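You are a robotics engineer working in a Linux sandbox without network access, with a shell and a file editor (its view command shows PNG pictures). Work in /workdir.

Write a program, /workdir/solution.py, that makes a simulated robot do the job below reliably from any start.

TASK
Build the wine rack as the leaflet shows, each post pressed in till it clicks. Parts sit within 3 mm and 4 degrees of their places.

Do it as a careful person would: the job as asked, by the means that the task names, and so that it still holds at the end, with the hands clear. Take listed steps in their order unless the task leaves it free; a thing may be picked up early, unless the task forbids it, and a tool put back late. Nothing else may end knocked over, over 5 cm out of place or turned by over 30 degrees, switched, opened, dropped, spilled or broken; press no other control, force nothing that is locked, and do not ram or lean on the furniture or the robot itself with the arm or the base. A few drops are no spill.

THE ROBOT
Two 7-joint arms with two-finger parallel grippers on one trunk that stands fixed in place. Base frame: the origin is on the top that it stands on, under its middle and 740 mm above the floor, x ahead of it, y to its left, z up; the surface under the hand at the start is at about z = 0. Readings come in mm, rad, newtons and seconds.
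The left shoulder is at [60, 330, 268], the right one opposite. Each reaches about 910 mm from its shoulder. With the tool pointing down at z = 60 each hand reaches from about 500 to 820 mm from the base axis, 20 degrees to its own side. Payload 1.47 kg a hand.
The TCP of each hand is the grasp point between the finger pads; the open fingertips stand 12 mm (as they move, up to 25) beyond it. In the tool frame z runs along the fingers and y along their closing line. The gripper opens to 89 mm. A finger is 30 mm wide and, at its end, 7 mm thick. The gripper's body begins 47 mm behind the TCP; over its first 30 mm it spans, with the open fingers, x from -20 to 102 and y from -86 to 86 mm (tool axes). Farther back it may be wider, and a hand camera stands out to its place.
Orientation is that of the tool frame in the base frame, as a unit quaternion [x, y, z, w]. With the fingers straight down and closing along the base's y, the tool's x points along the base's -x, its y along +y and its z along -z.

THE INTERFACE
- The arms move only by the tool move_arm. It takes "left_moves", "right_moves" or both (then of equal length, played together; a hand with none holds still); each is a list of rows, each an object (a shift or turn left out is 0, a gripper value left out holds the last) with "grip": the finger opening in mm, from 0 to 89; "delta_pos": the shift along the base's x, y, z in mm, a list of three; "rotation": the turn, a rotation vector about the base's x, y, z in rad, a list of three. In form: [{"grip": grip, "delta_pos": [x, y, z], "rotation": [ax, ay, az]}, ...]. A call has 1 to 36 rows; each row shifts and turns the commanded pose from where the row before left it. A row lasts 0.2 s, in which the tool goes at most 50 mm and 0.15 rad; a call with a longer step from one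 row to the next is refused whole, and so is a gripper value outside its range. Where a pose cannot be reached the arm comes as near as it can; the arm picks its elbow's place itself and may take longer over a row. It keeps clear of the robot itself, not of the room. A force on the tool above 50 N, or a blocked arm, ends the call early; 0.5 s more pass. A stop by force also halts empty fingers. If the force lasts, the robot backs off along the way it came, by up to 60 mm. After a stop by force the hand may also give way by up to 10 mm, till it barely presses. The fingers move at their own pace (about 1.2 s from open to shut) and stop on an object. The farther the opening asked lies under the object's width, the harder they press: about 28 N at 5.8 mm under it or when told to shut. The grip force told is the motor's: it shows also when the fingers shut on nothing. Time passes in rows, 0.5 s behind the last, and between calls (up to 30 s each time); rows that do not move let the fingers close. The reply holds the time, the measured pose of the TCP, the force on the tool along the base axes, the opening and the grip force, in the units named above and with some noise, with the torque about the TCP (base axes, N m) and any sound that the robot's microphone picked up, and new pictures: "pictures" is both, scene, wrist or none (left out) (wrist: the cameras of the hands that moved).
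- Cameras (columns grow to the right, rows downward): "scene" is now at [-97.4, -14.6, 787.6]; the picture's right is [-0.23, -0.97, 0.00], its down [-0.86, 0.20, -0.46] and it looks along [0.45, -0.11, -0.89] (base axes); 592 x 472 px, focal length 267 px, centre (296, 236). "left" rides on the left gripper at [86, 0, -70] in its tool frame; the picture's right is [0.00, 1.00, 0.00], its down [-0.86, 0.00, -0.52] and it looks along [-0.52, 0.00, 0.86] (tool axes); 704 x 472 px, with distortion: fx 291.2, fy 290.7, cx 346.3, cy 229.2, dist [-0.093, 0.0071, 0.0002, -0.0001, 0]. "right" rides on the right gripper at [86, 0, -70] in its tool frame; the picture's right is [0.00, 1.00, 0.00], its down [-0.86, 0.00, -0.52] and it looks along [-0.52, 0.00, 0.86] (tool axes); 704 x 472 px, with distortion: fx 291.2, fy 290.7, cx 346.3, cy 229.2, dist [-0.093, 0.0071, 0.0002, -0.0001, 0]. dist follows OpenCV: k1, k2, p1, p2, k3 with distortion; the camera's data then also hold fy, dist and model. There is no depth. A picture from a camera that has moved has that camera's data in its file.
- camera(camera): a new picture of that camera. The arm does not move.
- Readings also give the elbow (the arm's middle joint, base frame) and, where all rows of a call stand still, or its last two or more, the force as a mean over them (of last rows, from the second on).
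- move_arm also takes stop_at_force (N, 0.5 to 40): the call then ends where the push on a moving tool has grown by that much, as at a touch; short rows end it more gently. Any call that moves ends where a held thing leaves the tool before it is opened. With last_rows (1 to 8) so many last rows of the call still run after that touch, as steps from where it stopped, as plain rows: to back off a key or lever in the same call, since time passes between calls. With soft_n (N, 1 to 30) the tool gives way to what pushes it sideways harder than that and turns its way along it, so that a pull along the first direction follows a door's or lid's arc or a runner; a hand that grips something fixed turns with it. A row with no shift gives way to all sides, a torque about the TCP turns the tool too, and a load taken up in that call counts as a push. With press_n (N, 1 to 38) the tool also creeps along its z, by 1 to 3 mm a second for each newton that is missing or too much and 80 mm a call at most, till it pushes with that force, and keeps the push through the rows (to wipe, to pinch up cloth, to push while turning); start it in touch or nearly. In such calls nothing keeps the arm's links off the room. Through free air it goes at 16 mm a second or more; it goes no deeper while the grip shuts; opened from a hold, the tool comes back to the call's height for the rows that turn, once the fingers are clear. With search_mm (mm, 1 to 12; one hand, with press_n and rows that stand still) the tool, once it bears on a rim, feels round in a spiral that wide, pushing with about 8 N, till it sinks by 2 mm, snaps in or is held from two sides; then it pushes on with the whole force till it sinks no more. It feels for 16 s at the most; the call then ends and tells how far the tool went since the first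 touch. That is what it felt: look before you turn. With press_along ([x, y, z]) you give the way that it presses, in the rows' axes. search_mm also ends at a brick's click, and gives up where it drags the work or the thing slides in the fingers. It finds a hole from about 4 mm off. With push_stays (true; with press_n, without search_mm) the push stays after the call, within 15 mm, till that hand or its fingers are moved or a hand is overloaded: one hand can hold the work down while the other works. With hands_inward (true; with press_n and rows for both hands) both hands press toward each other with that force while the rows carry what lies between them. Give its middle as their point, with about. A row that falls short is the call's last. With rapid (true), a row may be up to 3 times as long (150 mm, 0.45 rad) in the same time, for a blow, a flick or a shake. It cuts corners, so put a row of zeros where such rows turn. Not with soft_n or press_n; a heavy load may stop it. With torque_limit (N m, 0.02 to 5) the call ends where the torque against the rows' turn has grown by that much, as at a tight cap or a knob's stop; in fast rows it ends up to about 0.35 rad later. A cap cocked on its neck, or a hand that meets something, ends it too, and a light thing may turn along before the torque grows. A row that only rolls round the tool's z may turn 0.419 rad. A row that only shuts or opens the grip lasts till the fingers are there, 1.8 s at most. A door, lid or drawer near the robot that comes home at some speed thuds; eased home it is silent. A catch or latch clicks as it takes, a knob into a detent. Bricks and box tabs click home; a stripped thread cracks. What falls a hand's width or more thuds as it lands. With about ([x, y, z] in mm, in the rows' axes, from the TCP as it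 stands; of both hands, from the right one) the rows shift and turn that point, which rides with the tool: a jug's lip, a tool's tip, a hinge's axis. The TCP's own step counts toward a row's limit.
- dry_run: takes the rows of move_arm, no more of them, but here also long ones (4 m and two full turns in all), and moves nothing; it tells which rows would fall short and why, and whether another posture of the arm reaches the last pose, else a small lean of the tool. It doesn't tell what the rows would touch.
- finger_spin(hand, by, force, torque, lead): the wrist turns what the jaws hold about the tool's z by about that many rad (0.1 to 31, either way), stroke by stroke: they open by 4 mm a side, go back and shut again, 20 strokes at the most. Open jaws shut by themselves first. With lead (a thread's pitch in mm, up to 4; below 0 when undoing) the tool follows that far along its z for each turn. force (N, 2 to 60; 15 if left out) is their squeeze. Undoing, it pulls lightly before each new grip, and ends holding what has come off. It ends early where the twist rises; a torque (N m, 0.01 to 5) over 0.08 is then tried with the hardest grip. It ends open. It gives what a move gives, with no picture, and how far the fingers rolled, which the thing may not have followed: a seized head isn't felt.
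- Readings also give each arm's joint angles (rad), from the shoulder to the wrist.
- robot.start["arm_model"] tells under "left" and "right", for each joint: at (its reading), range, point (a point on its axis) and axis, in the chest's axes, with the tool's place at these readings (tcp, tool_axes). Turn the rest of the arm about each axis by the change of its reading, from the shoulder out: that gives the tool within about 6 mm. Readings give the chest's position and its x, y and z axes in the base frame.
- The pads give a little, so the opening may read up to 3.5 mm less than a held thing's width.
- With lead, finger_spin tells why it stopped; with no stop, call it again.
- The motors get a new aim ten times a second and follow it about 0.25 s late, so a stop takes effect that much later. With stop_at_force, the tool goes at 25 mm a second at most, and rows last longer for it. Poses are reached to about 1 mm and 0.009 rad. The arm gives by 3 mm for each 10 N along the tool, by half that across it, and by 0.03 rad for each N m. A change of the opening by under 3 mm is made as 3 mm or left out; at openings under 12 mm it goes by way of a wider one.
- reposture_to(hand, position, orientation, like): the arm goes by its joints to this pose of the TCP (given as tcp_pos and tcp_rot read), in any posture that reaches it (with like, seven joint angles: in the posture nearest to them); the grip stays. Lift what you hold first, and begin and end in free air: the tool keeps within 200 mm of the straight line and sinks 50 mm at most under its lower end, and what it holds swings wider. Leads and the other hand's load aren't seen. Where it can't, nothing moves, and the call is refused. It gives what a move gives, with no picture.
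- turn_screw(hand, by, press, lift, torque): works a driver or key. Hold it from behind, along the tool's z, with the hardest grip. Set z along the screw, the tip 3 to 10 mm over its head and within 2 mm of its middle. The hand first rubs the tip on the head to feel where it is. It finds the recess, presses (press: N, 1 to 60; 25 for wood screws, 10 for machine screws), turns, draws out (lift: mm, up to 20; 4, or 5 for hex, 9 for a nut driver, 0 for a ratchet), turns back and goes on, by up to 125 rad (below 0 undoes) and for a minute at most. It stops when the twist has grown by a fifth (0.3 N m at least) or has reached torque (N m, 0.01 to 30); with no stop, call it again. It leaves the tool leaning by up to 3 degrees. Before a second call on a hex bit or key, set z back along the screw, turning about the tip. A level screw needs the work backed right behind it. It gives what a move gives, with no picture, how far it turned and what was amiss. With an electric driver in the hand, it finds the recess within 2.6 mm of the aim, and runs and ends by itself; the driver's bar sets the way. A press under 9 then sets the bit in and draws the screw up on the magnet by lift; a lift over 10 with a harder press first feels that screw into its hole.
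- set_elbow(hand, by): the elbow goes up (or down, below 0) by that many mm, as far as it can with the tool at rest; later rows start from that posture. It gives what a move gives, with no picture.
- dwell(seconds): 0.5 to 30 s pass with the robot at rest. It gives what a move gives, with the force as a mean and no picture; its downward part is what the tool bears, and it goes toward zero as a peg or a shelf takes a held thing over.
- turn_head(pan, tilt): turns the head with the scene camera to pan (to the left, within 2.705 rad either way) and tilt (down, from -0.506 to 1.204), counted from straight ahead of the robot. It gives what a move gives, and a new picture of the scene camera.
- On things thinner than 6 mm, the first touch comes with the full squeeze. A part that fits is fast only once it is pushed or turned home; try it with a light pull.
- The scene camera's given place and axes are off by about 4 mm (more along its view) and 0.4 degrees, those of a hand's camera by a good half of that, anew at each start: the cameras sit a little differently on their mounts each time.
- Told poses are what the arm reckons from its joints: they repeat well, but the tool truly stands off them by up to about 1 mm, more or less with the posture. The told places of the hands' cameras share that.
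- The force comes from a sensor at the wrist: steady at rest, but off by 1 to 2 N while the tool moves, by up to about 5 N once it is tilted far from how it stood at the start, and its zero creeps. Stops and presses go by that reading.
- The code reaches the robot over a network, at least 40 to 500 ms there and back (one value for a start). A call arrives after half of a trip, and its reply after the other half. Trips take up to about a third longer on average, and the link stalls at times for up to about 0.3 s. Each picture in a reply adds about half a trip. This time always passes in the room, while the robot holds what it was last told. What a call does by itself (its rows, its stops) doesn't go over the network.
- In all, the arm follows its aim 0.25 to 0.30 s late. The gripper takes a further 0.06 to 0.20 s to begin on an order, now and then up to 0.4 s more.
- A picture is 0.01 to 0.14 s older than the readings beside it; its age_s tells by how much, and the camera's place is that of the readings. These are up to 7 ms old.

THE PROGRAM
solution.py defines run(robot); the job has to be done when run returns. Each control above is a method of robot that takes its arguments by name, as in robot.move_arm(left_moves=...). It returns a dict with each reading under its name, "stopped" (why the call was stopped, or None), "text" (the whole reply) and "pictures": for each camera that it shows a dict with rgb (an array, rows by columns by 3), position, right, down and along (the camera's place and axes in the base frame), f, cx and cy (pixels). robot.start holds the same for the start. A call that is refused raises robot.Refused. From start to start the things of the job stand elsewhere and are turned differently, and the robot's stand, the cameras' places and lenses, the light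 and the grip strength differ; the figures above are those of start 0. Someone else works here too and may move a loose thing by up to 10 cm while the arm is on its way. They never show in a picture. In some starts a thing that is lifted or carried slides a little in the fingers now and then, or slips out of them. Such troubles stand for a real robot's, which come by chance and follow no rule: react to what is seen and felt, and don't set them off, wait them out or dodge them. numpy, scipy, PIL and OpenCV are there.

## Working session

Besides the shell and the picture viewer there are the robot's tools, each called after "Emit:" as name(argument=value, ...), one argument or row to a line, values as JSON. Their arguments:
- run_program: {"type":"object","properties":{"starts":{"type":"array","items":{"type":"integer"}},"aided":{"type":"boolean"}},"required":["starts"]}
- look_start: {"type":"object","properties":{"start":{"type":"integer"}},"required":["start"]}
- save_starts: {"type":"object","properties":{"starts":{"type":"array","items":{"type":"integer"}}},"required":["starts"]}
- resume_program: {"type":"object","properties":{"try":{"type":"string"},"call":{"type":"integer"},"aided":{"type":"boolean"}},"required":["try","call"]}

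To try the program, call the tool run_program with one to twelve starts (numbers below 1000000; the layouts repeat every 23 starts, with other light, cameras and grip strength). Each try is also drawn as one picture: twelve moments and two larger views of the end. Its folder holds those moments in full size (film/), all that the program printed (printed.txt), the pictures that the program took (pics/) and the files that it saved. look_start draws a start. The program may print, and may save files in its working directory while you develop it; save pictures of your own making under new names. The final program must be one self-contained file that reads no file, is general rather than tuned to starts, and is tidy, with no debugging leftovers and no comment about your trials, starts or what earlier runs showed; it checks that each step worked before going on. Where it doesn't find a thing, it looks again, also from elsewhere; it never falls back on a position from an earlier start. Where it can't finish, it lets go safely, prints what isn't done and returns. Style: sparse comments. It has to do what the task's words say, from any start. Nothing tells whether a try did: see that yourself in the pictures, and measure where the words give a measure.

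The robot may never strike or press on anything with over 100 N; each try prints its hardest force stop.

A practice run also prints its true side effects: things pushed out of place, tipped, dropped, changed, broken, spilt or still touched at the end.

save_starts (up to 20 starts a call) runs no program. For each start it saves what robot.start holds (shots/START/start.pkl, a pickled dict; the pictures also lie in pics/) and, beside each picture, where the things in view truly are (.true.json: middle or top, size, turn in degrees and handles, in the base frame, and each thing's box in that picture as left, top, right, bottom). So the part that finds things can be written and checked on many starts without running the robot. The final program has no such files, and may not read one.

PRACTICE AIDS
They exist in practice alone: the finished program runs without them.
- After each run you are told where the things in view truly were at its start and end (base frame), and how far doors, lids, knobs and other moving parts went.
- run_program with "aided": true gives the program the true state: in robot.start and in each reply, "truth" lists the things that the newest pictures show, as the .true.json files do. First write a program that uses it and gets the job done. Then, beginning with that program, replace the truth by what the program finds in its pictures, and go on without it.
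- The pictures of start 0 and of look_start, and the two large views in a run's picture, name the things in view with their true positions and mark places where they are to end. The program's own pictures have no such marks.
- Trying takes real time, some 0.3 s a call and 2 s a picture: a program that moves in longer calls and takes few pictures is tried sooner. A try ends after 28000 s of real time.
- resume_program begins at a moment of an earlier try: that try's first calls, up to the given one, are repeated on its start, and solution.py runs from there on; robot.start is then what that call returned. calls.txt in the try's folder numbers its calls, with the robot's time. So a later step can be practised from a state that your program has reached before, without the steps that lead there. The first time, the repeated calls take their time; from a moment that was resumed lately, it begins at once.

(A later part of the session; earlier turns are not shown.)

```bash
cd /workdir && cat src/g_lookout.py src/h_plan.py
```

```text
from f_rig import *  # DEV


# ---------------------------------------------------------------- keeping track of the parts

STOCK = {"base": 1, "holder": 2, "neck rail": 3, "bottle rail": 3, "top bar": 2, "post": 8}
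STATIONS = [(330, 150, -90, 0.3), (240, 110, 180, 0.3), (470, 200, 180, 0.45),
            (430, 540, -150, 0.45), (300, 660, -90, 0.4), (130, 600, 180, 0.35)]
MORE_STATIONS = [(420, 60, 0, 0.3), (400, 340, 90, 0.3), (250, 560, 0, 0.3), (0, 620, -90, 0.3), (130, 130, -135, 0.2)]
LIKELY, CERTAIN = 0.5, 0.65
UNMOVED = stiffness([1.5, 1.5, 0.2], [0.01, 0.01, 0.05])
UPRIGHT = stiffness([20, 20, 1.5], [2e-4, 2e-4, 0.3])
EYE = np.array([86.0, 0, -70])


def camera_at(eye, yaw, lean):
    pose = tool_down(eye, yaw, lean)
    return shifted(pose, -pose[:3, :3] @ EYE)


def learn_whites(views):
    for lens in {view.lens for view in views}:
        colours = np.concatenate([view.table_colours() for view in views if view.lens is lens])
        for tolerance in (0.15, 0.05, 0.02):
            tone = tones(colours, np.median(colours, 0))
            colours = colours[(np.abs(tone[:, 1:]) < tolerance).all(1)]
        lens.white = np.median(colours, 0)


def stocked_holder(pose, views):
    """A holder and its posts, the way round in which the views show them."""
    ways = [[Part("holder", way)] + [Part("post", way @ frame([x, 0, 42])) for x in HOLDER_SOCKETS]
            for way in (pose, pose @ frame([0, 56, 0]) @ turn(EZ, np.pi))]
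    return max(ways, key=lambda parts: sum(tint(post.shape, post.pose, views, NO_SOLIDS) for post in parts[1:]))


def guesses(kind, cloud, random):
    """Axes along which a stray part may lie, with the credit each needs: the likeliest patches, then beside them."""
    axes = []
    while len(axes) < 4 and (axis := locate(kind, cloud, random, leaning=True)) is not None:
        axes.append(axis)
        yield axis, LIKELY
    along = SHAPES[kind].half.max() / 3
    for offset, axis in itertools.product([(along, 0, 0), (-along, 0, 0), (0, 9, 0), (0, -9, 0)], axes[:3]):
        yield axis @ frame(offset), CERTAIN


class Lookout(Rig):
    def __init__(self, robot):
        super().__init__(robot)
        self.rack, self.table = {}, ANYWHERE

    def loose(self):
        taken = [*self.rack.values(), *(arm.held for arm in self.arms)]
        return [part for part in self.parts if part not in taken and part.kind != "holder"]

    def off_base(self, points):
        """How far outside the base's outline each point lies."""
        return (np.abs(apply(inverse(self.rack[0].pose), points)[..., :2]) - SHAPES["base"].half[:2]).max(-1)

    def on_rack(self, part):
        return part.position[2] > self.rack[0].position[2] + 8 and self.off_base(part.position) < 0

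    def missing(self):
        return [kind for kind, count in STOCK.items() for _ in range(count - sum(p.kind == kind for p in self.parts))]

    def screens(self, *parts):
        """What may hide these parts from a camera."""
        return np.concatenate([NO_SOLIDS] + [grown(part.solids, -0.5) for part in self.parts if part not in parts])

    def tour(self, stations):
        views = []
        for arm in (arm for arm in self.arms if not arm.held):
            self.park(self.other(arm))
            self.grip(arm, 89)
            for x, y, yaw, lean in stations:
                for height in (400, 520):
                    if self.go_to(arm, [camera_at([x, arm.side * y, height], arm.side * math.radians(yaw), lean)]):
                        views.append(self.look(arm))
                        break
        return views

    def views_round(self, spot):
        views = []
        for arm in sorted(self.arms, key=lambda arm: -arm.side * spot[1]):
            if arm.held or len(views) > 2:
                continue
            self.park(self.other(arm))
            self.grip(arm, 89)
            for bearing in np.arange(4) * np.pi / 2:
                poses = [camera_at([spot[0] - reach * math.cos(yaw), spot[1] - reach * math.sin(yaw), height], yaw, lean)
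                         for yaw in bearing + np.array([-0.4, 0, 0.4])
                         for reach, height, lean in ((140, 340, -0.1), (120, 470, 0.1))]
                if self.go_to(arm, poses):
                    views.append(self.look(arm))
        return views

    def survey(self):
        for arm in self.arms:
            self.move(arm, tool_down([min(arm.pose[0, 3], 400), arm.pose[1, 3], 330], 0))
        self.take_stock(self.tour(STATIONS))
        self.search()

    def take_stock(self, views):
        learn_whites(views)
        ground = Cloud(views, [-150, -950, 0], [950, 950, 0])
        self.table = find_table(ground)
        leaflet = find_leaflet(ground, self.table, self.random)
        cloud = Cloud(views, [*self.table[0], 10], [*self.table[1], 25], leaflet_solids(leaflet), self.table)
        self.parts, axes = [], {}
        for kind in self.missing()[:-STOCK["post"]]:
            axis = locate(kind, cloud, self.random)
            if axis is None:
                continue
            fit, _ = identify(kind, axis, views, self.screens())
            if kind == "holder":
                self.parts += stocked_holder(fit.pose, views)
            else:
                self.parts.append(Part(kind, fit.pose, fit.prior))
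                axes[self.parts[-1]] = axis
        calibrate(self.parts, views, self.screens)
        for part in list(self.parts):
            if part in axes:
                fit, score = identify(part.kind, axes[part], views, self.screens(part))
            else:
                near = best_views(views, part.pose, self.screens(part))
                fit = Fit(part.shape, part.pose, near, self.screens(part))
                score = credit(part.shape, fit, near, self.screens(part))
            part.pose, part.prior = fit.pose, fit.prior
            part.score = score  # DEV
            if score < CERTAIN and part.kind != "holder":
                self.lose(part)
        calibrate(self.parts, views, self.screens)
        self.rack = {0: part for part in self.parts if part.kind == "base"}
        beyond = span((self.table[1, 0], 1500), (-1500, 1500), (0, 330))
        self.scenery = np.concatenate([leaflet_solids(leaflet, views, self.screens()), [beyond]])

    def search(self):
        """Looks for what is missing: where it was last known to be, then all over the table."""
        if self.rack and self.rack_in_doubt:
            self.search_round(self.rack[0].position)
        while self.missing() and self.clues:
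            self.search_round(self.clues.pop(0))
        self.clues = []
        if self.missing():
            self.review(self.tour(STATIONS + MORE_STATIONS), *self.table, 85)

    def search_round(self, spot):
        low, high = np.maximum(spot[:2] - 240, self.table[0]), np.minimum(spot[:2] + 240, self.table[1])
        self.review(self.views_round(spot), low, high, 80 + max([30] + [part.position[2] for part in self.rack.values()]))

    def review(self, views, low, high, top):
        """Checks the known parts between two corners, and takes in what else lies there."""
        if not views:
            return
        if self.rack:
            self.rack_in_doubt = not (self.follow_rack(best_views(views, self.rack[0].pose, NO_SOLIDS)) or self.find_rack(views))
        for part in self.loose():
            if (part.position[:2] > low).all() and (part.position[:2] < high).all() and not self.confirm(part, views):
                self.lose(part)
        known = np.concatenate([self.solids(), self.scenery[:-1]])
        cloud = Cloud(views, [*low, 5], [*high, top], known, self.table)
        for kind in self.missing():
            for axis, needed in guesses(kind, cloud, self.random):
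                fit, score = identify(kind, axis, views, self.screens(), leaning=True)
                if score > needed and sunk(SHAPES[kind], fit.pose, self.solids()) < 6:
                    self.take_in(kind, fit)
                    break

    def take_in(self, kind, fit):
        """Adds a part that has turned up, as the nearest lost one of its kind if there is one."""
        part = min((part for part in self.lost if part.kind == kind),
                   key=lambda part: gap_between(part.pose, fit.pose)[0], default=Part(kind, fit.pose))
        part.pose, part.prior = fit.pose, fit.prior
        self.lost = [other for other in self.lost if other is not part]
        self.parts.append(part)
        if kind == "base":
            self.rack = {0: part}

    def confirm(self, part, views):
        """Refines a loose part's pose; False if the views ought to show it and don't."""
        screens = self.screens(part)
        views = best_views(views, part.pose, screens)
        fit = unmoved = Fit(part.shape, part.pose, views, screens, part.prior + UNMOVED * (len(views) == 1))
        if fit.seen < 40:
            return True
        if fit.support < 0.75:
            fit = max(unmoved, fit_sliding(part.shape, part.pose, views, screens, part.prior),
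                      key=lambda fit: fit.support + 0.1 * (fit is unmoved) - 0.04 * max(sunk(part.shape, fit.pose, screens) - 3, 0))
        score = credit(part.shape, fit, views, screens)
        report("    confirm", part.kind, show(fit.pose), fit.pose[:3, 3] - part.position, fit.support, score, fit.seen)  # DEV
        if score > LIKELY:
            shift, spin = step_between(part.pose, fit.pose)
            roll = part.pose[:3, 2] * (part.pose[:3, 2] @ spin) * (part.kind == "post")
            part.pose = twisted(part.pose, np.r_[shift, spin - roll])
        return score > LIKELY

    def follow_rack(self, views, start=None):
        """Moves what is built, as one piece, to where the views show it; False if they don't."""
        origin, built = self.rack[0].pose, list(self.rack.values())
        shape = joined([part.shape for part in built], [inverse(origin) @ part.pose for part in built])
        guess = resting_poses("base", origin if start is None else start)[0]
        fit = Fit(shape, guess, views, self.screens(*built), UPRIGHT, (4.0, 2.0, 1.0))
        if fit.support < CERTAIN:
            wider = Fit(shape, guess, views, self.screens(*built), UPRIGHT, (14.0, *WIDE_REACH))
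            fit = max(fit, wider, key=lambda fit: fit.support)
        report("    rack", fit.pose[:3, 3] - origin[:3, 3], np.degrees(heading(inverse(origin) @ fit.pose)), fit.support, fit.seen)  # DEV
        if fit.seen < 40:
            return start is None
        if fit.support > LIKELY:
            for part in built + [part for part in self.loose() if self.on_rack(part)]:
                part.pose = fit.pose @ inverse(origin) @ part.pose
        return fit.support > LIKELY

    def find_rack(self, views):
        """Finds the rack again after it was shifted."""
        origin = self.rack[0].pose
        cloud = Cloud(views, [*(origin[:2, 3] - 280), 15], [*(origin[:2, 3] + 280), 15], NO_SOLIDS, self.table)
        axis = locate("base", cloud, self.random)
        if axis is None:
            return False
        way = resting_poses("base", axis)[0]
        way = way if way[:3, 0] @ origin[:3, 0] > 0 else way @ turn(EZ, np.pi)
        return any(self.follow_rack(views, way @ frame([x, y, 0])) for x in (0, -18, 18) for y in (0, -18, 18))
from g_lookout import *  # DEV


# ---------------------------------------------------------------- choosing parts, hands and grasps

HOVER, DRAG = 110.0, 120.0
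LIFTS = (HOVER, 170, 230)
DOWNWARD = turn(EY, np.pi)
Grasp = collections.namedtuple("Grasp", "pose width cost")
Hold = collections.namedtuple("Hold", "arm grasp tool opening posture cost")


@functools.cache
def symmetries(kind):
    count = 12 if kind == "post" else 2
    return np.array([turn(EZ, 2 * np.pi * k / count) for k in range(count)])


@functools.cache
def grasps(kind):
    """Tool poses in the part's frame, but for its symmetries, the handiest first."""
    found = []
    if kind == "post":
        for (height, extra), pitch in itertools.product(((20, 0), (8, 1), (-20, 2)), range(-180, 180, 15)):
            for back in (0, 19) if 25 < abs(pitch) < 155 else (0,):
                pose = frame(height * EZ) @ turn(EY, math.radians(pitch)) @ DOWNWARD @ frame(-back * EZ)
                found.append(Grasp(pose, WIDTH, extra + abs(pitch) / 9 + (pitch > 0) / 4 + back / 40))
    else:
        height, middle = (18.0, 7) if kind == "top bar" else (RAIL_HEIGHT, 0)
        alongs = (0, 25, -25, 45, -45) if kind == "top bar" else (0, 25, -25, 55, -55, 90, -90)
        for along, roll, pitch in itertools.product(alongs, range(4), (0, 15, -15, 30, -30, 45, -45, 60, -60)):
            width, depth = (height, WIDTH) if roll % 2 else (WIDTH, height)
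            for short in (-3, 6, 11) if kind == "top bar" else (6, 13):
                angle = math.radians(pitch)
                centre = depth / 2 - short - 25 * math.cos(angle) - 15 * abs(math.sin(angle))
                pose = (frame([along, 0, middle]) @ turn(EX, roll * np.pi / 2) @ frame(-centre * EZ)
                        @ turn(EY, angle) @ DOWNWARD)
                found.append(Grasp(pose, width, (along / 40) ** 2 + abs(pitch) / 15 + short / 8 + (depth - short < 10) + 0.5))
    own, usable = SHAPES[kind].solids, []
    for grasp in found:
        before_camera = clearance(placed(grasp.pose, box(EYE, [1, 1, 1])[None])[None], own, 45)[0]
        if before_camera > 25 and clearance(placed(grasp.pose, gripper_solids(grasp.width + 3))[None], own)[0] > 0.5:
            usable.append(grasp._replace(cost=grasp.cost + (45 - before_camera) / 5))
    return sorted(usable, key=lambda grasp: grasp.cost)


def way_out(tool):
    """Upward as far as that goes without a finger crossing the part."""
    return unit(EZ - tool[..., :3, 1] * tool[..., 2, 1, None])


def closing_hand(width, opening):
    return np.concatenate([gripper_solids(opening), gripper_solids(width)[:6]])


def elbow_room(tools, hand, obstacles):
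    """The least gap round the hand on its way down to each of these poses."""
    room, out = np.full(len(tools), 10.0), way_out(tools)
    for height in (0, 25, 55, *LIFTS):
        open_ = room > 0
        moved = tools[open_]
        moved[:, :3, 3] += height * out[open_]
        room[open_] = np.minimum(room[open_], clearance(placed(moved, hand), obstacles, 10))
    return room


class Planner(Lookout):
    def __init__(self, robot):
        super().__init__(robot)
        self.grudges = collections.Counter()

    def hold(self, arm, kind, pose, grasp, without=(), tilt=0.65, onward=None):
        """The cheapest way for this hand to be at this grasp of a part in this pose, if there is one."""
        tools = pose @ symmetries(kind) @ grasp.pose
        tools = tools[(tools[:, 2, 2] < 0.1) & (np.abs(tools[:, 2, 1]) < tilt)]
        if not len(tools):
            return None
        obstacles = self.obstacles(arm, without, parked=True)
        costs, openings = np.full(len(tools), np.inf), np.zeros(len(tools))
        for spare in (22, 13, 7):
            todo = costs > (22 - spare) / 10
            room = elbow_room(tools[todo], closing_hand(grasp.width, grasp.width + spare), obstacles)
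            cost = np.full(len(tools), np.inf)
            cost[todo] = np.where(room > 2.5, (10 - room) / 6 + (22 - spare) / 10, np.inf)
            openings[cost < costs], costs = grasp.width + spare, np.minimum(cost, costs)
        holds = []
        for tool, opening, cost in zip(tools, openings, costs):
            if np.isfinite(cost):
                path = [shifted(tool, height * way_out(tool)) for height in np.linspace(HOVER, 0, 4)]
                path += [] if onward is None else [shifted(tool, share * onward) for share in (0.3, 0.6, 1)]
                if clearance(placed(np.array(path), gripper_solids(grasp.width)), obstacles).min() < 2.5:
                    continue
                posture, effort = arm.stance(path, gripper_solids(opening), obstacles)
                if posture is not None:
                    holds.append(Hold(arm, grasp, tool, opening, posture, cost + effort))
        return min(holds, key=lambda hold: hold.cost, default=None)

    def seat_hold(self, arm, kind, seat, grasp, without=()):
        return self.hold(arm, kind, seat, grasp, without, tilt=0.12)

    def preference(self, part, arm):
        """Parts that hem in a rail come first."""
        rails = [rail.solids for rail in self.loose() if rail.kind in RAILS and rail is not part]
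        hems = 70 - clearance(part.solids[None], np.concatenate([NO_SOLIDS, *rails]), 70)[0]
        return self.grudges[part, arm] - hems / 15 + 1.5 * (not self.other(arm).is_parked())

    def turn_of(self, part):
        """What lies on or by the rack is taken first; of each kind of rail the outermost is kept for the top."""
        middle = np.mean([other.first_seen[1] for other in self.parts])
        peers = [other for other in self.parts if other.kind == part.kind]
        outermost = max(peers, key=lambda other: (other.catches is False, abs(other.first_seen[1] - middle)))
        return (self.grudges[part] // 3 + (part.kind in RAILS and part is outermost)
                - self.on_rack(part) - 2 * (self.off_base(part.position) < 45))

    def plan_fetch(self, parts, seat):
        """One of these parts and a hold on it from which it can be seated, directly or by way of the other hand."""
        liking = {(part, arm): self.preference(part, arm) for part in parts for arm in self.arms}
        return self.plan_direct(parts[0].kind, seat, parts, liking) or self.plan_relay(parts[0].kind, seat, parts, liking)

    def plan_drag(self, part):
        """A fingertip hold on top of a part, and a free way to draw it off from the rack, lengthwise if that can be."""
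        others, (low, high) = np.concatenate([self.solids([part]), self.scenery, POLE]), self.table
        length, off = part.pose[:3, part.shape.half.argmax()], part.position - self.rack[0].position
        ways = [DRAG * rotvec(EZ * k * np.pi / 6) @ unit(length * [1, 1, 0]) for k in range(12)]
        ways = [way for way in sorted(ways, key=lambda way: -abs(way @ length) - way @ unit(off) / 10)
                if np.linalg.norm(off + way) > np.linalg.norm(off) + 30
                and (np.abs((part.position + way)[:2] - (low + high) / 2) < (high - low) / 2 - 60).all()
                and all(sunk(part.shape, shifted(part.pose, share * way), others) < 4 for share in (0.2, 0.4, 0.7, 1))]
        tops = [part.pose[:3, :3] @ point for point, normal in part.shape.skin if part.pose[2, :3] @ normal > 0.6]
        leans = [*self.random.permutation([0.25, -0.25, 0.5, -0.5]), 0.8]
        tries = ((way, top) for way in ways for top in sorted(tops, key=lambda top: np.linalg.norm(top + way / 8) - top[2])[::3])
        for (way, top), pitch, arm in itertools.product(tries, leans, self.arms):
            corner = Grasp(turn(EY, pitch) @ DOWNWARD @ frame([15 * np.sign(pitch), 0, -fingertip(0)]), 0, 0)
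            hold = self.hold(arm, "post", frame(part.position + top), corner, [part], onward=way)
            if hold:
                return hold, way
        return None

    def plan_direct(self, kind, seat, parts, liking):
        best, least = None, np.inf
        for grasp, arm in itertools.product(grasps(kind), self.arms):
            takers = [part for part in parts if grasp.cost + liking[part, arm] + 3 < least]
            put = takers and self.seat_hold(arm, kind, seat, grasp, parts)
            for part in takers if put else ():
                cost = grasp.cost + liking[part, arm] + put.cost + self.grudges[part, arm, id(grasp)]
                take = cost + 1.5 < least and self.hold(arm, kind, part.pose, grasp, [part])
                if take and cost + take.cost < least:
                    best, least = (part, take), cost + take.cost
        return best

    def plan_relay(self, kind, seat, parts, liking):
        takes = []
        for grasp in grasps(kind):
            off_middle = abs(grasp.pose[:3, 3] @ (EZ if kind == "post" else EX))
            for part, arm in liking if off_middle > 15 and len(takes) < 12 else ():
                take = self.hold(arm, kind, part.pose, grasp, [part])
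                if take:
                    takes.append((take.cost + grasp.cost / 2 + liking[part, arm] + self.grudges[part, arm, id(grasp)], part, take))
        for _, part, take in sorted(takes, key=lambda option: option[0]):
            if self.plan_meeting(take.arm, part, take.grasp, seat):
                return part, take
        return None

    def plan_meeting(self, giver, part, given, seat):
        """Holds in mid-air for both hands, the taker's being one from which the part can be seated."""
        taker, kind, tries = self.other(giver), part.kind, 0
        giving = np.concatenate([placed(given.pose @ frame(-back * EZ), closing_hand(given.width, given.width + 22))
                                 for back in (0, 30)])
        for grasp in grasps(kind):
            poses = symmetries(kind) @ grasp.pose
            hand = closing_hand(grasp.width, grasp.width + 22)
            room = np.min([clearance(placed(poses @ frame(-back * EZ), hand), giving, 12) for back in (0, 30, 70)], 0)
            if room.max() < 6 or not self.seat_hold(taker, kind, seat, grasp, [part]):
                continue
            for pose in poses[room >= 6][np.argsort(-room[room >= 6])[:3]]:
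                meeting = self.meeting_place(giver, part, given, Grasp(pose, grasp.width, grasp.cost))
                if meeting:
                    return meeting
            tries += 1
            if tries > 5:
                break
        return None

    def meeting_place(self, giver, part, given, taken):
        arms, both = (giver, self.other(giver)), (given, taken)
        turns = Rotation.random(600, random_state=self.random).as_matrix()
        fit = sum((turns @ grasp.pose[:3, 2]) @ [0.2, -arm.side, -0.5] for arm, grasp in zip(arms, both))
        spots = lattice([280, 380, 470], np.arange(-280, 281, 70), [200, 290, 400])
        near_rack = np.maximum(330 - np.linalg.norm((spots - self.rack[0].position)[:, :2], axis=1), 0)
        spot_costs = near_rack / 60 + spots[:, 2] / 150 + np.abs(spots[:, 1]) / 250
        options = sorted((spot_cost - 2 * fit[k], tuple(spot), k) for spot, spot_cost in zip(spots, spot_costs)
                         for k in np.argsort(-fit)[:10])
        obstacles = [np.concatenate([self.obstacles(arm, [part], parked=True), grown(self.other(arm).sweep, 25), slab_below(FLOOR + 30)])
                     for arm in arms]
        meetings = []
        for cost, spot, k in options[:300]:
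            pose, holds = frame(spot, turns[k]), []
            for arm, grasp, around in zip(arms, both, obstacles):
                path = pose @ grasp.pose @ np.array([frame(-back * EZ) for back in (70, 35, 0)])
                hand = gripper_solids(grasp.width + 22)
                if clearance(np.concatenate([placed(path, hand), placed(np.array([pose] * 3), part.shape.solids)], 1), around).min() < 25:
                    break
                posture, effort = arm.stance(path, hand, around)
                if posture is None:
                    break
                holds.append(Hold(arm, grasp, path[-1], grasp.width + 22, posture, effort))
            if len(holds) == 2 and clearance(giver.solids(holds[0].posture)[None, :12], arms[1].solids(holds[1].posture))[0] >= 30:
                meetings.append((cost + holds[0].cost + holds[1].cost, holds))
            if len(meetings) == 8:
                break
        return min(meetings, key=lambda meeting: meeting[0])[1] if meetings else None
```

```bash
cd /workdir && cat src/c_vision.py src/f_rig.py
```

```text
from b_shapes import *  # DEV


# ---------------------------------------------------------------- pictures

COLOURS = {"table": [(-0.65, 0, 0), (0.15, 0, 0)],
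           "cream": [(-0.2, 0.07, 0.09), (0.45, 0.05, 0.05)],
           "base": [(-0.65, 0.37, 0.45), (-0.05, 0.32, 0.44)],
           "pine": [(-0.7, 0.23, 0.36), (0, 0.2, 0.36), (0.4, 0.07, 0.21)],
           "ochre": [(-0.6, 0.27, 0.48), (0.1, 0.24, 0.45)],
           "walnut": [(-1.7, 0.31, 0.22), (-0.6, 0.43, 0.37)],
           "black": [(-1.6, 0.14, 0.15), (-1.9, 0.03, 0.02), (-1.0, 0.05, 0.04)],
           "red": [(-1.3, 0.8, -0.06), (-0.5, 1.0, -0.13)]}
UNSEEN, OTHER = -2, -1
LABEL = {name: number for number, name in enumerate(COLOURS)}


def tones(rgb, white):
    """Log brightness, red over green and green over blue, relative to the table's colour."""
    return np.log(rgb / white + 0.04) @ np.array([[1 / 3, 1, 0], [1 / 3, -1, 1], [1 / 3, 0, -1]])


def colour_labels(rgb, white):
    tone = tones(rgb.reshape(-1, 3), white)
    misses = []
    for name, corners in COLOURS.items():
        spread = np.array([0.3, 0.12, 0.07] if name == "red" else [0.2, 0.035, 0.05])
        samples = np.concatenate([np.linspace(a, b, 4) for a, b in zip(corners, corners[1:])]) / spread
        scaled = tone / spread
        misses.append(((samples ** 2).sum(1) - 2 * scaled @ samples.T).min(1) + (scaled ** 2).sum(1))
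    return np.where(np.min(misses, 0) < 9, np.argmin(misses, 0), OTHER).astype(np.int8).reshape(rgb.shape[:-1])


def lattice(xs, ys, zs):
    return np.stack(np.meshgrid(xs, ys, zs, indexing="ij"), -1).reshape(-1, 3).astype(float)


TABLE_SPOTS = lattice(np.arange(0, 700, 16), np.arange(-480, 480, 16), [0])


def first_hits(eye, points, solids):
    """At what share of the way from the eye to each point a solid is met; 1 if none is."""
    if not len(solids) or not len(points):
        return np.ones(len(points))
    middle = points.mean(0)
    ray, radius = middle - eye, np.linalg.norm(points - middle, axis=1).max()
    t = np.clip((solids[:, 0] - eye) @ ray / (ray @ ray), 0, 1)
    off = np.linalg.norm(solids[:, 0] - eye - t[:, None] * ray, axis=1)
    solids = solids[off < radius + np.linalg.norm(solids[:, 4], axis=1)]
    axes, half = solids[:, 1:4], solids[:, None, 4]
    origin = np.einsum("kij,kj->ki", axes, eye - solids[:, 0])[:, None]
    way = (points - eye) @ np.swapaxes(axes, 1, 2)
    way[np.abs(way) < 1e-9] = 1e-9
    a, b = (-half - origin) / way, (half - origin) / way
    enter, leave = np.minimum(a, b).max(-1), np.maximum(a, b).min(-1)
    rod = solids[:, 5, 0] > 0
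    o, w = origin[rod, :, :2], way[rod, :, :2]
    ww, ow = (w * w).sum(-1), (o * w).sum(-1)
    root = np.sqrt(np.maximum(ow ** 2 - ww * ((o * o).sum(-1) - half[rod, :, 0] ** 2), 0))
    enter[rod], leave[rod] = np.maximum(enter[rod], (-ow - root) / ww), np.minimum(leave[rod], (-ow + root) / ww)
    return np.where((enter < leave) & (leave > 0), enter, 1).min(0, initial=1)


class Lens:
    """What is learnt about one hand camera: where it sits on the tool and how far off that is told."""

    def __init__(self):
        self.mount, self.count, self.error, self.white = np.eye(4), 0, np.eye(4), None

    def note(self, mount):
        self.count += 1
        self.mount = blend(self.mount, mount, 1 / self.count)


class View:
    def __init__(self, picture, lens, tool, opening):
        axes = np.array([picture["right"], picture["down"], picture["along"]]).T
        self.told = frame(picture["position"], Rotation.from_matrix(axes).as_matrix())
        self.lens = lens
        lens.note(inverse(tool) @ self.told)
        self.tool = self.told @ inverse(lens.mount)
        self.focal = np.array([picture["f"], picture.get("fy", picture["f"])])
        self.centre = np.array([picture["cx"], picture["cy"]])
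        self.dist = np.array(picture.get("dist", np.zeros(5)), float)
        self.image = cv2.GaussianBlur(np.asarray(picture["rgb"], np.float32), (0, 0), 0.7)
        self.size = np.array(self.image.shape[1::-1])
        self.fingers = placed(self.tool, gripper_solids(opening)[:11])
        self.blockers = np.zeros((0, 6, 3))

    @property
    def pose(self):
        return self.told @ self.lens.error

    def pixels(self, local):
        depth = np.maximum(local[..., 2], 1.0)
        x, y = np.clip(local[..., 0] / depth, -2, 2), np.clip(local[..., 1] / depth, -2, 2)
        k1, k2, p1, p2, k3 = self.dist
        r2 = x * x + y * y
        scale = 1 + r2 * (k1 + r2 * (k2 + r2 * k3))
        return np.stack([x * scale + 2 * p1 * x * y + p2 * (r2 + 2 * x * x),
                         y * scale + p1 * (r2 + 2 * y * y) + 2 * p2 * x * y], -1) * self.focal + self.centre

    def project(self, points):
        return self.pixels(apply(inverse(self.pose), points))

    def inside(self, pixels, margin=4):
        return ((pixels > margin) & (pixels < self.size - 1 - margin)).all(-1)

    def sees(self, points, solids=()):
        seen = self.inside(self.project(points))
        blockers = np.concatenate([grown(self.fingers, 1.0), self.blockers, *solids])
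        seen[seen] = first_hits(self.pose[:3, 3], points[seen], blockers) >= 1
        return seen

    def sample(self, pixels):
        grid = pixels.astype(np.float32)
        return cv2.remap(self.image, grid[..., 0], grid[..., 1], cv2.INTER_LINEAR, borderMode=cv2.BORDER_REPLICATE)

    def colours_at(self, points):
        return self.sample(self.project(points)[None])[0] if len(points) else np.zeros((0, 3))

    def table_colours(self):
        return self.colours_at(TABLE_SPOTS[self.sees(TABLE_SPOTS)])

    def white(self):
        """The table's colour at this picture's exposure."""
        tone = tones(self.table_colours(), self.lens.white)
        level = tone[(np.abs(tone[:, 1:]) < 0.025).all(1) & (tone[:, 0] > -0.7), 0]
        return self.lens.white * (np.exp(np.percentile(level, 60)) - 0.04 if len(level) > 15 else 1)

    def labels(self):
        return colour_labels(self.image[::2, ::2], self.white)

    def labels_at(self, points, solids, table):
        """The colour shown at each point, leaving out what the solids hide and what lies beside the table."""
        eye, cell = self.pose[:3, 3], 4
        grid = lattice(*(np.arange(cell / 2, size, cell) for size in self.size), [0])[:, None, :2]
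        flat = cv2.undistortPoints((grid - self.centre) / self.focal, np.eye(3), self.dist)[:, 0]
        rays = unit(np.c_[flat, np.ones(len(flat))]) @ self.pose[:3, :3].T
        solids = np.concatenate([self.fingers, self.blockers, solids])
        depth = np.concatenate([2000 * first_hits(eye, eye + 2000 * some, solids) for some in np.array_split(rays, 24)])
        ground = eye + rays * eye[2] / np.maximum(-rays[:, 2:], 1e-6)
        beside = ((ground[:, :2] < table[0]) | (ground[:, :2] > table[1])).any(1)
        shape = (-1, len(np.arange(cell / 2, self.size[1], cell)))
        depth = cv2.erode(depth.reshape(shape), np.ones((3, 3)))
        local = apply(inverse(self.pose), points)
        pixels = self.pixels(local)
        seen = np.flatnonzero(self.inside(pixels))
        u, v = pixels[seen].T
        coarse = (u / cell).astype(int), (v / cell).astype(int)
        shown = self.labels[(v / 2 + 0.5).astype(int), (u / 2 + 0.5).astype(int)]
        masked = (np.linalg.norm(local[seen], axis=1) > depth[coarse]) | beside.reshape(shape)[coarse] & (shown != LABEL["red"])
        labels = np.full(len(points), UNSEEN, np.int8)
        labels[seen] = np.where(masked, UNSEEN, shown)
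        return labels


# ---------------------------------------------------------------- fitting shapes to edges

def outline(view, shape, pose, others):
    """Points (part frame) of the edges that this view should show, with tangents and weights."""
    eye = apply(inverse(pose), view.pose[:3, 3])
    points, tangents, face_a, face_b, weights = np.moveaxis(shape.edges, 1, 0)
    sight = unit(eye - points)
    facing = np.stack([(face_a * sight).sum(1), (face_b * sight).sum(1)])
    blurred = (np.abs(facing.min(0) - 0.06) < 0.06) & (np.linalg.norm(eye - points, axis=1) > 120)
    keep = (facing.max(0) > 0.1) & ~blurred
    points, tangents, weights = [points[keep]], [tangents[keep]], [weights[keep, 0]]
    toward = (eye - shape.sides[:, :3]) * [1, 1, 0]
    ratio = shape.sides[:, 3:4] / np.maximum(np.linalg.norm(toward, axis=1, keepdims=True), 1e-6)
    keep = ratio[:, 0] < 0.5
    sides, toward, ratio = shape.sides[keep], unit(toward[keep]), ratio[keep]
    for s in SIGNS:
        points.append(sides[:, :3] + sides[:, 3:4] * (ratio * toward + s * np.sqrt(1 - ratio ** 2) * np.cross(EZ, toward)))
        tangents.append(np.tile(EZ, (len(sides), 1)))
        weights.append(sides[:, 4])
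    points, tangents, weights = np.concatenate(points), np.concatenate(tangents), np.concatenate(weights)
    own = placed(pose, grown(shape.solids, -0.9))
    seen = view.sees(apply(pose, points), [own, others])
    return points[seen], tangents[seen], weights[seen]


class Matches:
    """The picture's edges nearest to a shape's outline, searched across the outline."""

    def __init__(self, view, shape, pose, others, reach_mm, least_px=2.0):
        self.view = view
        self.points, tangents, self.weights = outline(view, shape, pose, others)
        self.expected = self.weights.copy()
        self.pixels = self.normals = np.zeros((0, 2))
        if not len(self.points):
            return
        to_camera = inverse(view.pose) @ pose
        local = apply(to_camera, self.points)
        pixels = view.pixels(local)
        along = unit(view.pixels(apply(to_camera, self.points + 0.2 * tangents)) - pixels)
        self.normals = along[:, ::-1] * [1, -1]
        reach = np.clip(reach_mm * view.focal[0] / np.linalg.norm(local, axis=1), least_px, 30)[:, None]
        steps = np.arange(-np.ceil(reach.max()) - 2, np.ceil(reach.max()) + 2.1, 0.5)
        across = pixels[:, None] + steps[:, None] * self.normals[:, None]
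        profile = sum(view.sample(across + k * along[:, None]) for k in (-1.2, 0, 1.2)) / 3
        change, steps = profile[:, 4:] - profile[:, :-4], steps[2:-2]
        level = cv2.blur(profile.mean(-1), (9, 1))[:, 2:-2] + 30
        slope = np.sqrt((change ** 2).mean(-1) + 3 * change.var(-1))
        strength = slope / level
        peak = np.zeros(slope.shape, bool)
        peak[:, 1:-1] = (slope[:, 1:-1] >= slope[:, 2:]) & (slope[:, 1:-1] > slope[:, :-2])
        score = peak * (np.abs(steps) <= reach) * np.minimum(strength, 0.25) * np.exp(-0.7 * (steps / reach) ** 2)
        rows, best = np.arange(len(score)), np.clip(score.argmax(1), 1, len(steps) - 2)
        a, b, c = slope[rows, best - 1], slope[rows, best], slope[rows, best + 1]
        offset = steps[best] + 0.25 * np.clip((a - c) / np.minimum(a - 2 * b + c, -1e-6), -1, 1)
        self.pixels = pixels + offset[:, None] * self.normals
        self.weights = self.weights * (score[rows, best] > 0) * np.clip((strength[rows, best] - 0.025) / 0.06, 0, 1)

    def linearise(self, pose):
        """Misfits (px) and their slopes for a twist of the part (base axes, about its middle) and of the lens."""
        camera = self.view.pose
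        world = apply(pose, self.points)
        local = apply(inverse(camera), world)
        pixels = self.view.pixels(local)
        misfit = ((pixels - self.pixels) * self.normals).sum(1)
        slope = np.stack([((self.view.pixels(local + 0.1 * e) - pixels) * self.normals).sum(1) * 10 for e in np.eye(3)], 1)
        in_base = slope @ camera[:3, :3].T
        return misfit, np.hstack([in_base, np.cross(world - pose[:3, 3], in_base)]), -np.hstack([slope, np.cross(local, slope)])

    def trust(self, misfit, scale):
        return self.weights / (1 + (misfit / scale) ** 2) ** 2


def twisted(pose, twist):
    turned = Rotation.from_rotvec(twist[3:]) * Rotation.from_matrix(pose[:3, :3])
    return frame(pose[:3, 3] + twist[:3], turned.as_matrix())


def stiffness(shift, spin, axes=np.eye(3)):
    """Prior on a twist: standard deviations (mm, rad) along the given axes."""
    sigma = np.concatenate([np.broadcast_to(shift, 3), np.broadcast_to(spin, 3)])
    basis = np.kron(np.eye(2), axes)
    return basis @ np.diag(sigma ** -2.0) @ basis.T


ON_TABLE = stiffness([20, 20, 0.02], [2e-4, 2e-4, 0.3])
NO_SOLIDS = np.zeros((0, 6, 3))


class Part:
    """A thing of the job. `prior` tells which ways it is free to have moved, `catches` whether posts click into it."""

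    def __init__(self, kind, pose, prior=ON_TABLE):
        self.kind, self.shape, self.pose, self.prior = kind, SHAPES[kind], pose, prior
        self.first_seen, self.catches = pose[:3, 3], None

    @property
    def solids(self):
        return placed(self.pose, self.shape.solids)

    @property
    def position(self):
        return self.pose[:3, 3]


class Fit:
    """A shape's pose refined against some views; `support` is the share of its outline that they show."""

    def __init__(self, shape, pose, views, others=NO_SOLIDS, prior=ON_TABLE, reach=(6.0, 3.0, 1.0)):
        self.pose, self.prior = pose, prior
        for reach_mm in reach:
            matches = [Matches(view, shape, self.pose, others, reach_mm) for view in views]
            matches = [m for m in matches if len(m.points)]
            for scale in (0.8 + reach_mm, 0.8 + reach_mm / 2, 0.7 + reach_mm / 4):
                self.information = prior.copy()
                pull = prior @ np.concatenate(step_between(pose, self.pose))
                for match in matches:
                    misfit, slope, _ = match.linearise(self.pose)
                    weighted = slope.T * match.trust(misfit, scale)
                    self.information += weighted @ slope
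                    pull += weighted @ misfit
                self.pose = twisted(self.pose, -np.linalg.solve(self.information, pull))
        self.seen = sum(match.expected.sum() for match in matches)
        found = sum(match.trust(match.linearise(self.pose)[0], 1.8).sum() for match in matches)
        self.support = found / max(self.seen, 1.0)


def calibrate(parts, views, solids_besides):
    """Refines the parts' poses and the hand cameras' errors together."""
    lenses = list({id(view.lens): view.lens for view in views}.values())
    starts = [part.pose for part in parts]
    priors = [part.prior for part in parts] + [stiffness(3.0, 0.006)] * len(lenses)
    size = 6 * (len(parts) + len(lenses))
    for reach_mm in (7.0, 5.0, 3.0, 2.0, 1.0):
        matches = [(i, Matches(view, part.shape, part.pose, others, reach_mm))
                   for i, (part, others) in enumerate(zip(parts, map(solids_besides, parts))) for view in views]
        for scale in (0.8 + reach_mm, 0.8 + reach_mm / 2, 0.6 + reach_mm / 4):
            information, pull = np.zeros((size, size)), np.zeros(size)
            offsets = [step_between(start, part.pose) for start, part in zip(starts, parts)]
            offsets += [step_between(np.eye(4), lens.error) for lens in lenses]
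            for i, (prior, offset) in enumerate(zip(priors, offsets)):
                information[6 * i:6 * i + 6, 6 * i:6 * i + 6] = prior
                pull[6 * i:6 * i + 6] = prior @ np.concatenate(offset)
            for i, match in matches:
                if len(match.points):
                    misfit, of_part, of_lens = match.linearise(parts[i].pose)
                    j = len(parts) + lenses.index(match.view.lens)
                    index = np.r_[6 * i:6 * i + 6, 6 * j:6 * j + 6]
                    slope = np.hstack([of_part, of_lens])
                    weighted = slope.T * match.trust(misfit, scale)
                    information[np.ix_(index, index)] += weighted @ slope
                    pull[index] += weighted @ misfit
            step = -np.linalg.solve(information, pull).reshape(-1, 6)
            for part, twist in zip(parts, step):
                part.pose = twisted(part.pose, twist)
            for lens, twist in zip(lenses, step[len(parts):]):
                lens.error = lens.error @ twisted(np.eye(4), twist)


def tint(shape, pose, views, others):
    """The share of the shape's visible faces that show its colour."""
    points, normals = apply(pose, shape.skin[:, 0] - 2 * shape.skin[:, 1]), shape.skin[:, 1] @ pose[:3, :3].T
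    own, labels = placed(pose, grown(shape.solids, -1)), [np.zeros(0, np.int8)]
    for view in views:
        seen = (unit(view.pose[:3, 3] - points) * normals).sum(1) > 0.4
        seen[seen] = view.sees(points[seen] + 3 * normals[seen], [own, others])
        labels.append(colour_labels(view.colours_at(points[seen]), view.white))
    labels = np.concatenate(labels)
    return ((labels == LABEL[shape.colour]).sum() + 0.5) / (len(labels) + 1)
from e_arm import *  # DEV


# ---------------------------------------------------------------- the robot and what it knows of the table

class Setback(Exception):
    """A step did not go as planned."""


FLOOR = 45.0
UNSURVEYED = np.array([span((530, 1200), (-900, 900), (0, 420)), slab_below(150)[0]])


class Rig:
    def __init__(self, robot):
        self.robot = robot
        self.arms = [Arm(name, robot.start) for name in HANDS]
        self.parts, self.scenery = [], UNSURVEYED
        self.random = np.random.default_rng(0)
        self.sounds, self.lost, self.clues = [], [], []
        self.rack_in_doubt = self.fell_short = False

    def lose(self, part):
        if part in self.parts:
            self.parts.remove(part)
            self.lost.append(part)
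            self.clues.append(part.position)

    def other(self, arm):
        return self.arms[arm is self.arms[0]]

    def busy_arm(self):
        return next((arm for arm in self.arms if arm.held), None)

    def solids(self, without=()):
        """The solids of all parts that no hand holds."""
        skip = [*without, *(arm.held for arm in self.arms)]
        return np.concatenate([NO_SOLIDS] + [part.solids for part in self.parts if part not in skip])

    def obstacles(self, arm, without=(), parked=False):
        return np.concatenate([self.solids(without), self.scenery, POLE, slab_below(0), self.other(arm).berth(parked)])

    def call(self, control, **arguments):
        reply = getattr(self.robot, control)(**arguments)
        trace(control, arguments, reply)  # DEV
        self.text = [l for l in reply["text"].split("\n") if not l.startswith(("left_", "right_", "chest", "head", "clock", "left joints", "right joints"))]  # DEV
        self.listen(reply)
        self.fell_short = "out of reach" in reply["text"]
        for arm in self.arms:
            arm.read(reply)
            if reply["stopped"] or self.fell_short or "press_n" in arguments:
                arm.aim, arm.landings = arm.pose, 1
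        for arm in self.arms:
            if arm.held and arm.opening < 14:
                part, arm.held, self.rack_in_doubt = arm.held, None, True
                self.lose(part)
                raise Setback(f"the {part.kind} slipped out of the {arm.name} hand")
        if reply["stopped"] and (control == "reposture_to" or "blocked" in reply["stopped"]):
            self.rack_in_doubt = True
            raise Setback("an arm met something on its way")
        return reply

    def listen(self, reply):
        self.sounds += [line[6:].strip() for line in reply["text"].splitlines() if line.startswith("heard:")]

    def rows(self, arm, rows, **options):
        return self.call("move_arm", **{arm.name + "_moves": rows}, **options)

    def move(self, arm, goal, pace=40.0, **options):
        """A straight move of the tool at `pace` mm a row; tells whether a touch stopped it."""
        shift, spin = step_between(arm.aim, goal)
        count = min(math.ceil(max(np.linalg.norm(shift) / pace, np.linalg.norm(spin) / 0.12, 1)), 36)
        arm.aim = goal
        reply = self.rows(arm, [{"delta_pos": (shift / count).tolist(), "rotation": (spin / count).tolist()}] * count, **options)
        if not reply["stopped"] and not self.fell_short and np.linalg.norm(arm.force) < 7:
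            arm.landed(goal)
        return bool(reply["stopped"])

    def reach(self, arm, goal, pace=25.0, within=1.0):
        """A straight move through free air that has to arrive."""
        for _ in range(4):
            if self.move(arm, goal, pace) or self.fell_short:
                arm.shun(arm.q)
                raise Setback(f"the {arm.name} arm was held up")
            shift, spin = gap_between(arm.pose, goal)
            if shift < within and spin < within / 80:
                return
        if gap_between(arm.pose, goal)[0] > within + 2:
            raise Setback(f"the {arm.name} arm fell short")

    def grip(self, arm, opening):
        self.rows(arm, [{"grip": float(opening)}])

    def swing(self, arm, via):
        """Follows one straight line in joint space; tells whether the robot kept to it."""
        while True:
            step = arm.stride(via)
            pose = arm.kin.forward(step)
            try:
                self.call("reposture_to", hand=arm.name, position=pose[:3, 3].tolist(), like=step.tolist(),
                          orientation=Rotation.from_matrix(pose[:3, :3]).as_quat().tolist())
            except self.robot.Refused as refusal:
                report("   REFUSED", show(pose), step, arm.q, refusal)  # DEV
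                return False
            arm.landings = 2
            arm.landed(pose)
            if np.abs(arm.q - step).max() > 0.3:
                return False
            if np.allclose(step, via):
                return True

    def find_way(self, arm, posture):
        """Takes the arm by its joints to the posture, around everything that is known; tells whether it got there."""
        groups = [np.concatenate([self.solids(), self.scenery, POLE, slab_below(0)]), self.other(arm).berth(), slab_below(FLOOR)]
        for attempt in range(6):
            way = arm.route(posture, groups, self.random, direct=attempt in (0, 1))
            if way is None:
                break
            if all(self.swing(arm, via) for via in way):
                return True
            if gap_between(arm.pose, arm.kin.forward(posture))[0] < 5 and np.abs(arm.q - posture).max() < 0.6:
                return True
        arm.shun(posture)
        return False

    def travel(self, arm, posture):
        if not self.find_way(arm, posture):
            raise Setback(f"the {arm.name} arm found no free way")

    def go_to(self, arm, poses):
        """Travels to the handiest of these tool poses; tells whether any was in reach."""
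        obstacles, hand = self.obstacles(arm), arm.hand()
        poses = np.array(poses)
        poses = poses[clearance(placed(poses, hand), obstacles) > 15]
        stances = [arm.stance([pose], hand, obstacles) for pose in poses]
        posture, cost = min(stances, key=lambda stance: stance[1], default=(None, np.inf))
        return posture is not None and self.find_way(arm, posture)

    def park(self, arm):
        if not arm.is_parked():
            self.travel(arm, arm.rest())

    def look(self, arm):
        reply = self.robot.camera(camera=arm.name)
        self.listen(reply)
        picture = reply["pictures"][arm.name]
        view = View(picture, arm.lens, arm.pose, arm.opening)
        view.blockers = np.concatenate([arm.solids()[:11], self.other(arm).solids(), POLE])
        keep_picture(self, arm, picture, view, reply)  # DEV
        return view
```

```bash
cd /workdir && ls; cat tmp/tr.sh; ls runs 2>/dev/null | tail -3; f=$(ls -d */028_start136* 2>/dev/null | head -1); echo $f; grep -n "identify\|SETBACK\|STEP\|pick\|confirm bottle" $f/printed.txt | cut -c1-260 | sed -n 1,200p | grep -n -A40 "FORCED\|slipped" | head -70
```

```text
__pycache__
b.sh
pics
runs
shots
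solution.py
src
src_v1
src_v2
src_v3
src_v4
src_v5
start0
tmp
x.sh
#!/bin/sh
# compact trace: steps, setbacks, notable events
for d in "$@"; do echo "== $d"; awk '/^STEP/{printf "\n%s:", $2} /SETBACK|PLAIN|REFUSED|leant|passed its limit|out of reach/{s=$0; sub(/^ +/,"",s); if (s ~ /^#/) {n=$1; sub(/.*w[0-9.]+ \[/,"",s); s=n " " s}; printf " <%s>", substr(s,1,70)} /^    search/{printf " search"} /^    thumb/{printf " thumb"} /^  pick/{printf " %s", substr($2,1,1)} /^    rack/{gsub(/[][]/," "); if (($2*$2+$3*$3)>6 && $6>0.5) printf " rack(%.0f,%.0f,%.1f°)",$2,$3,$5}' /workdir/runs/$d/trace.txt | tr '\n' '|' | sed 's/|/ | /g'; echo; done
028_start134
028_start135
028_start136
runs/028_start136
```

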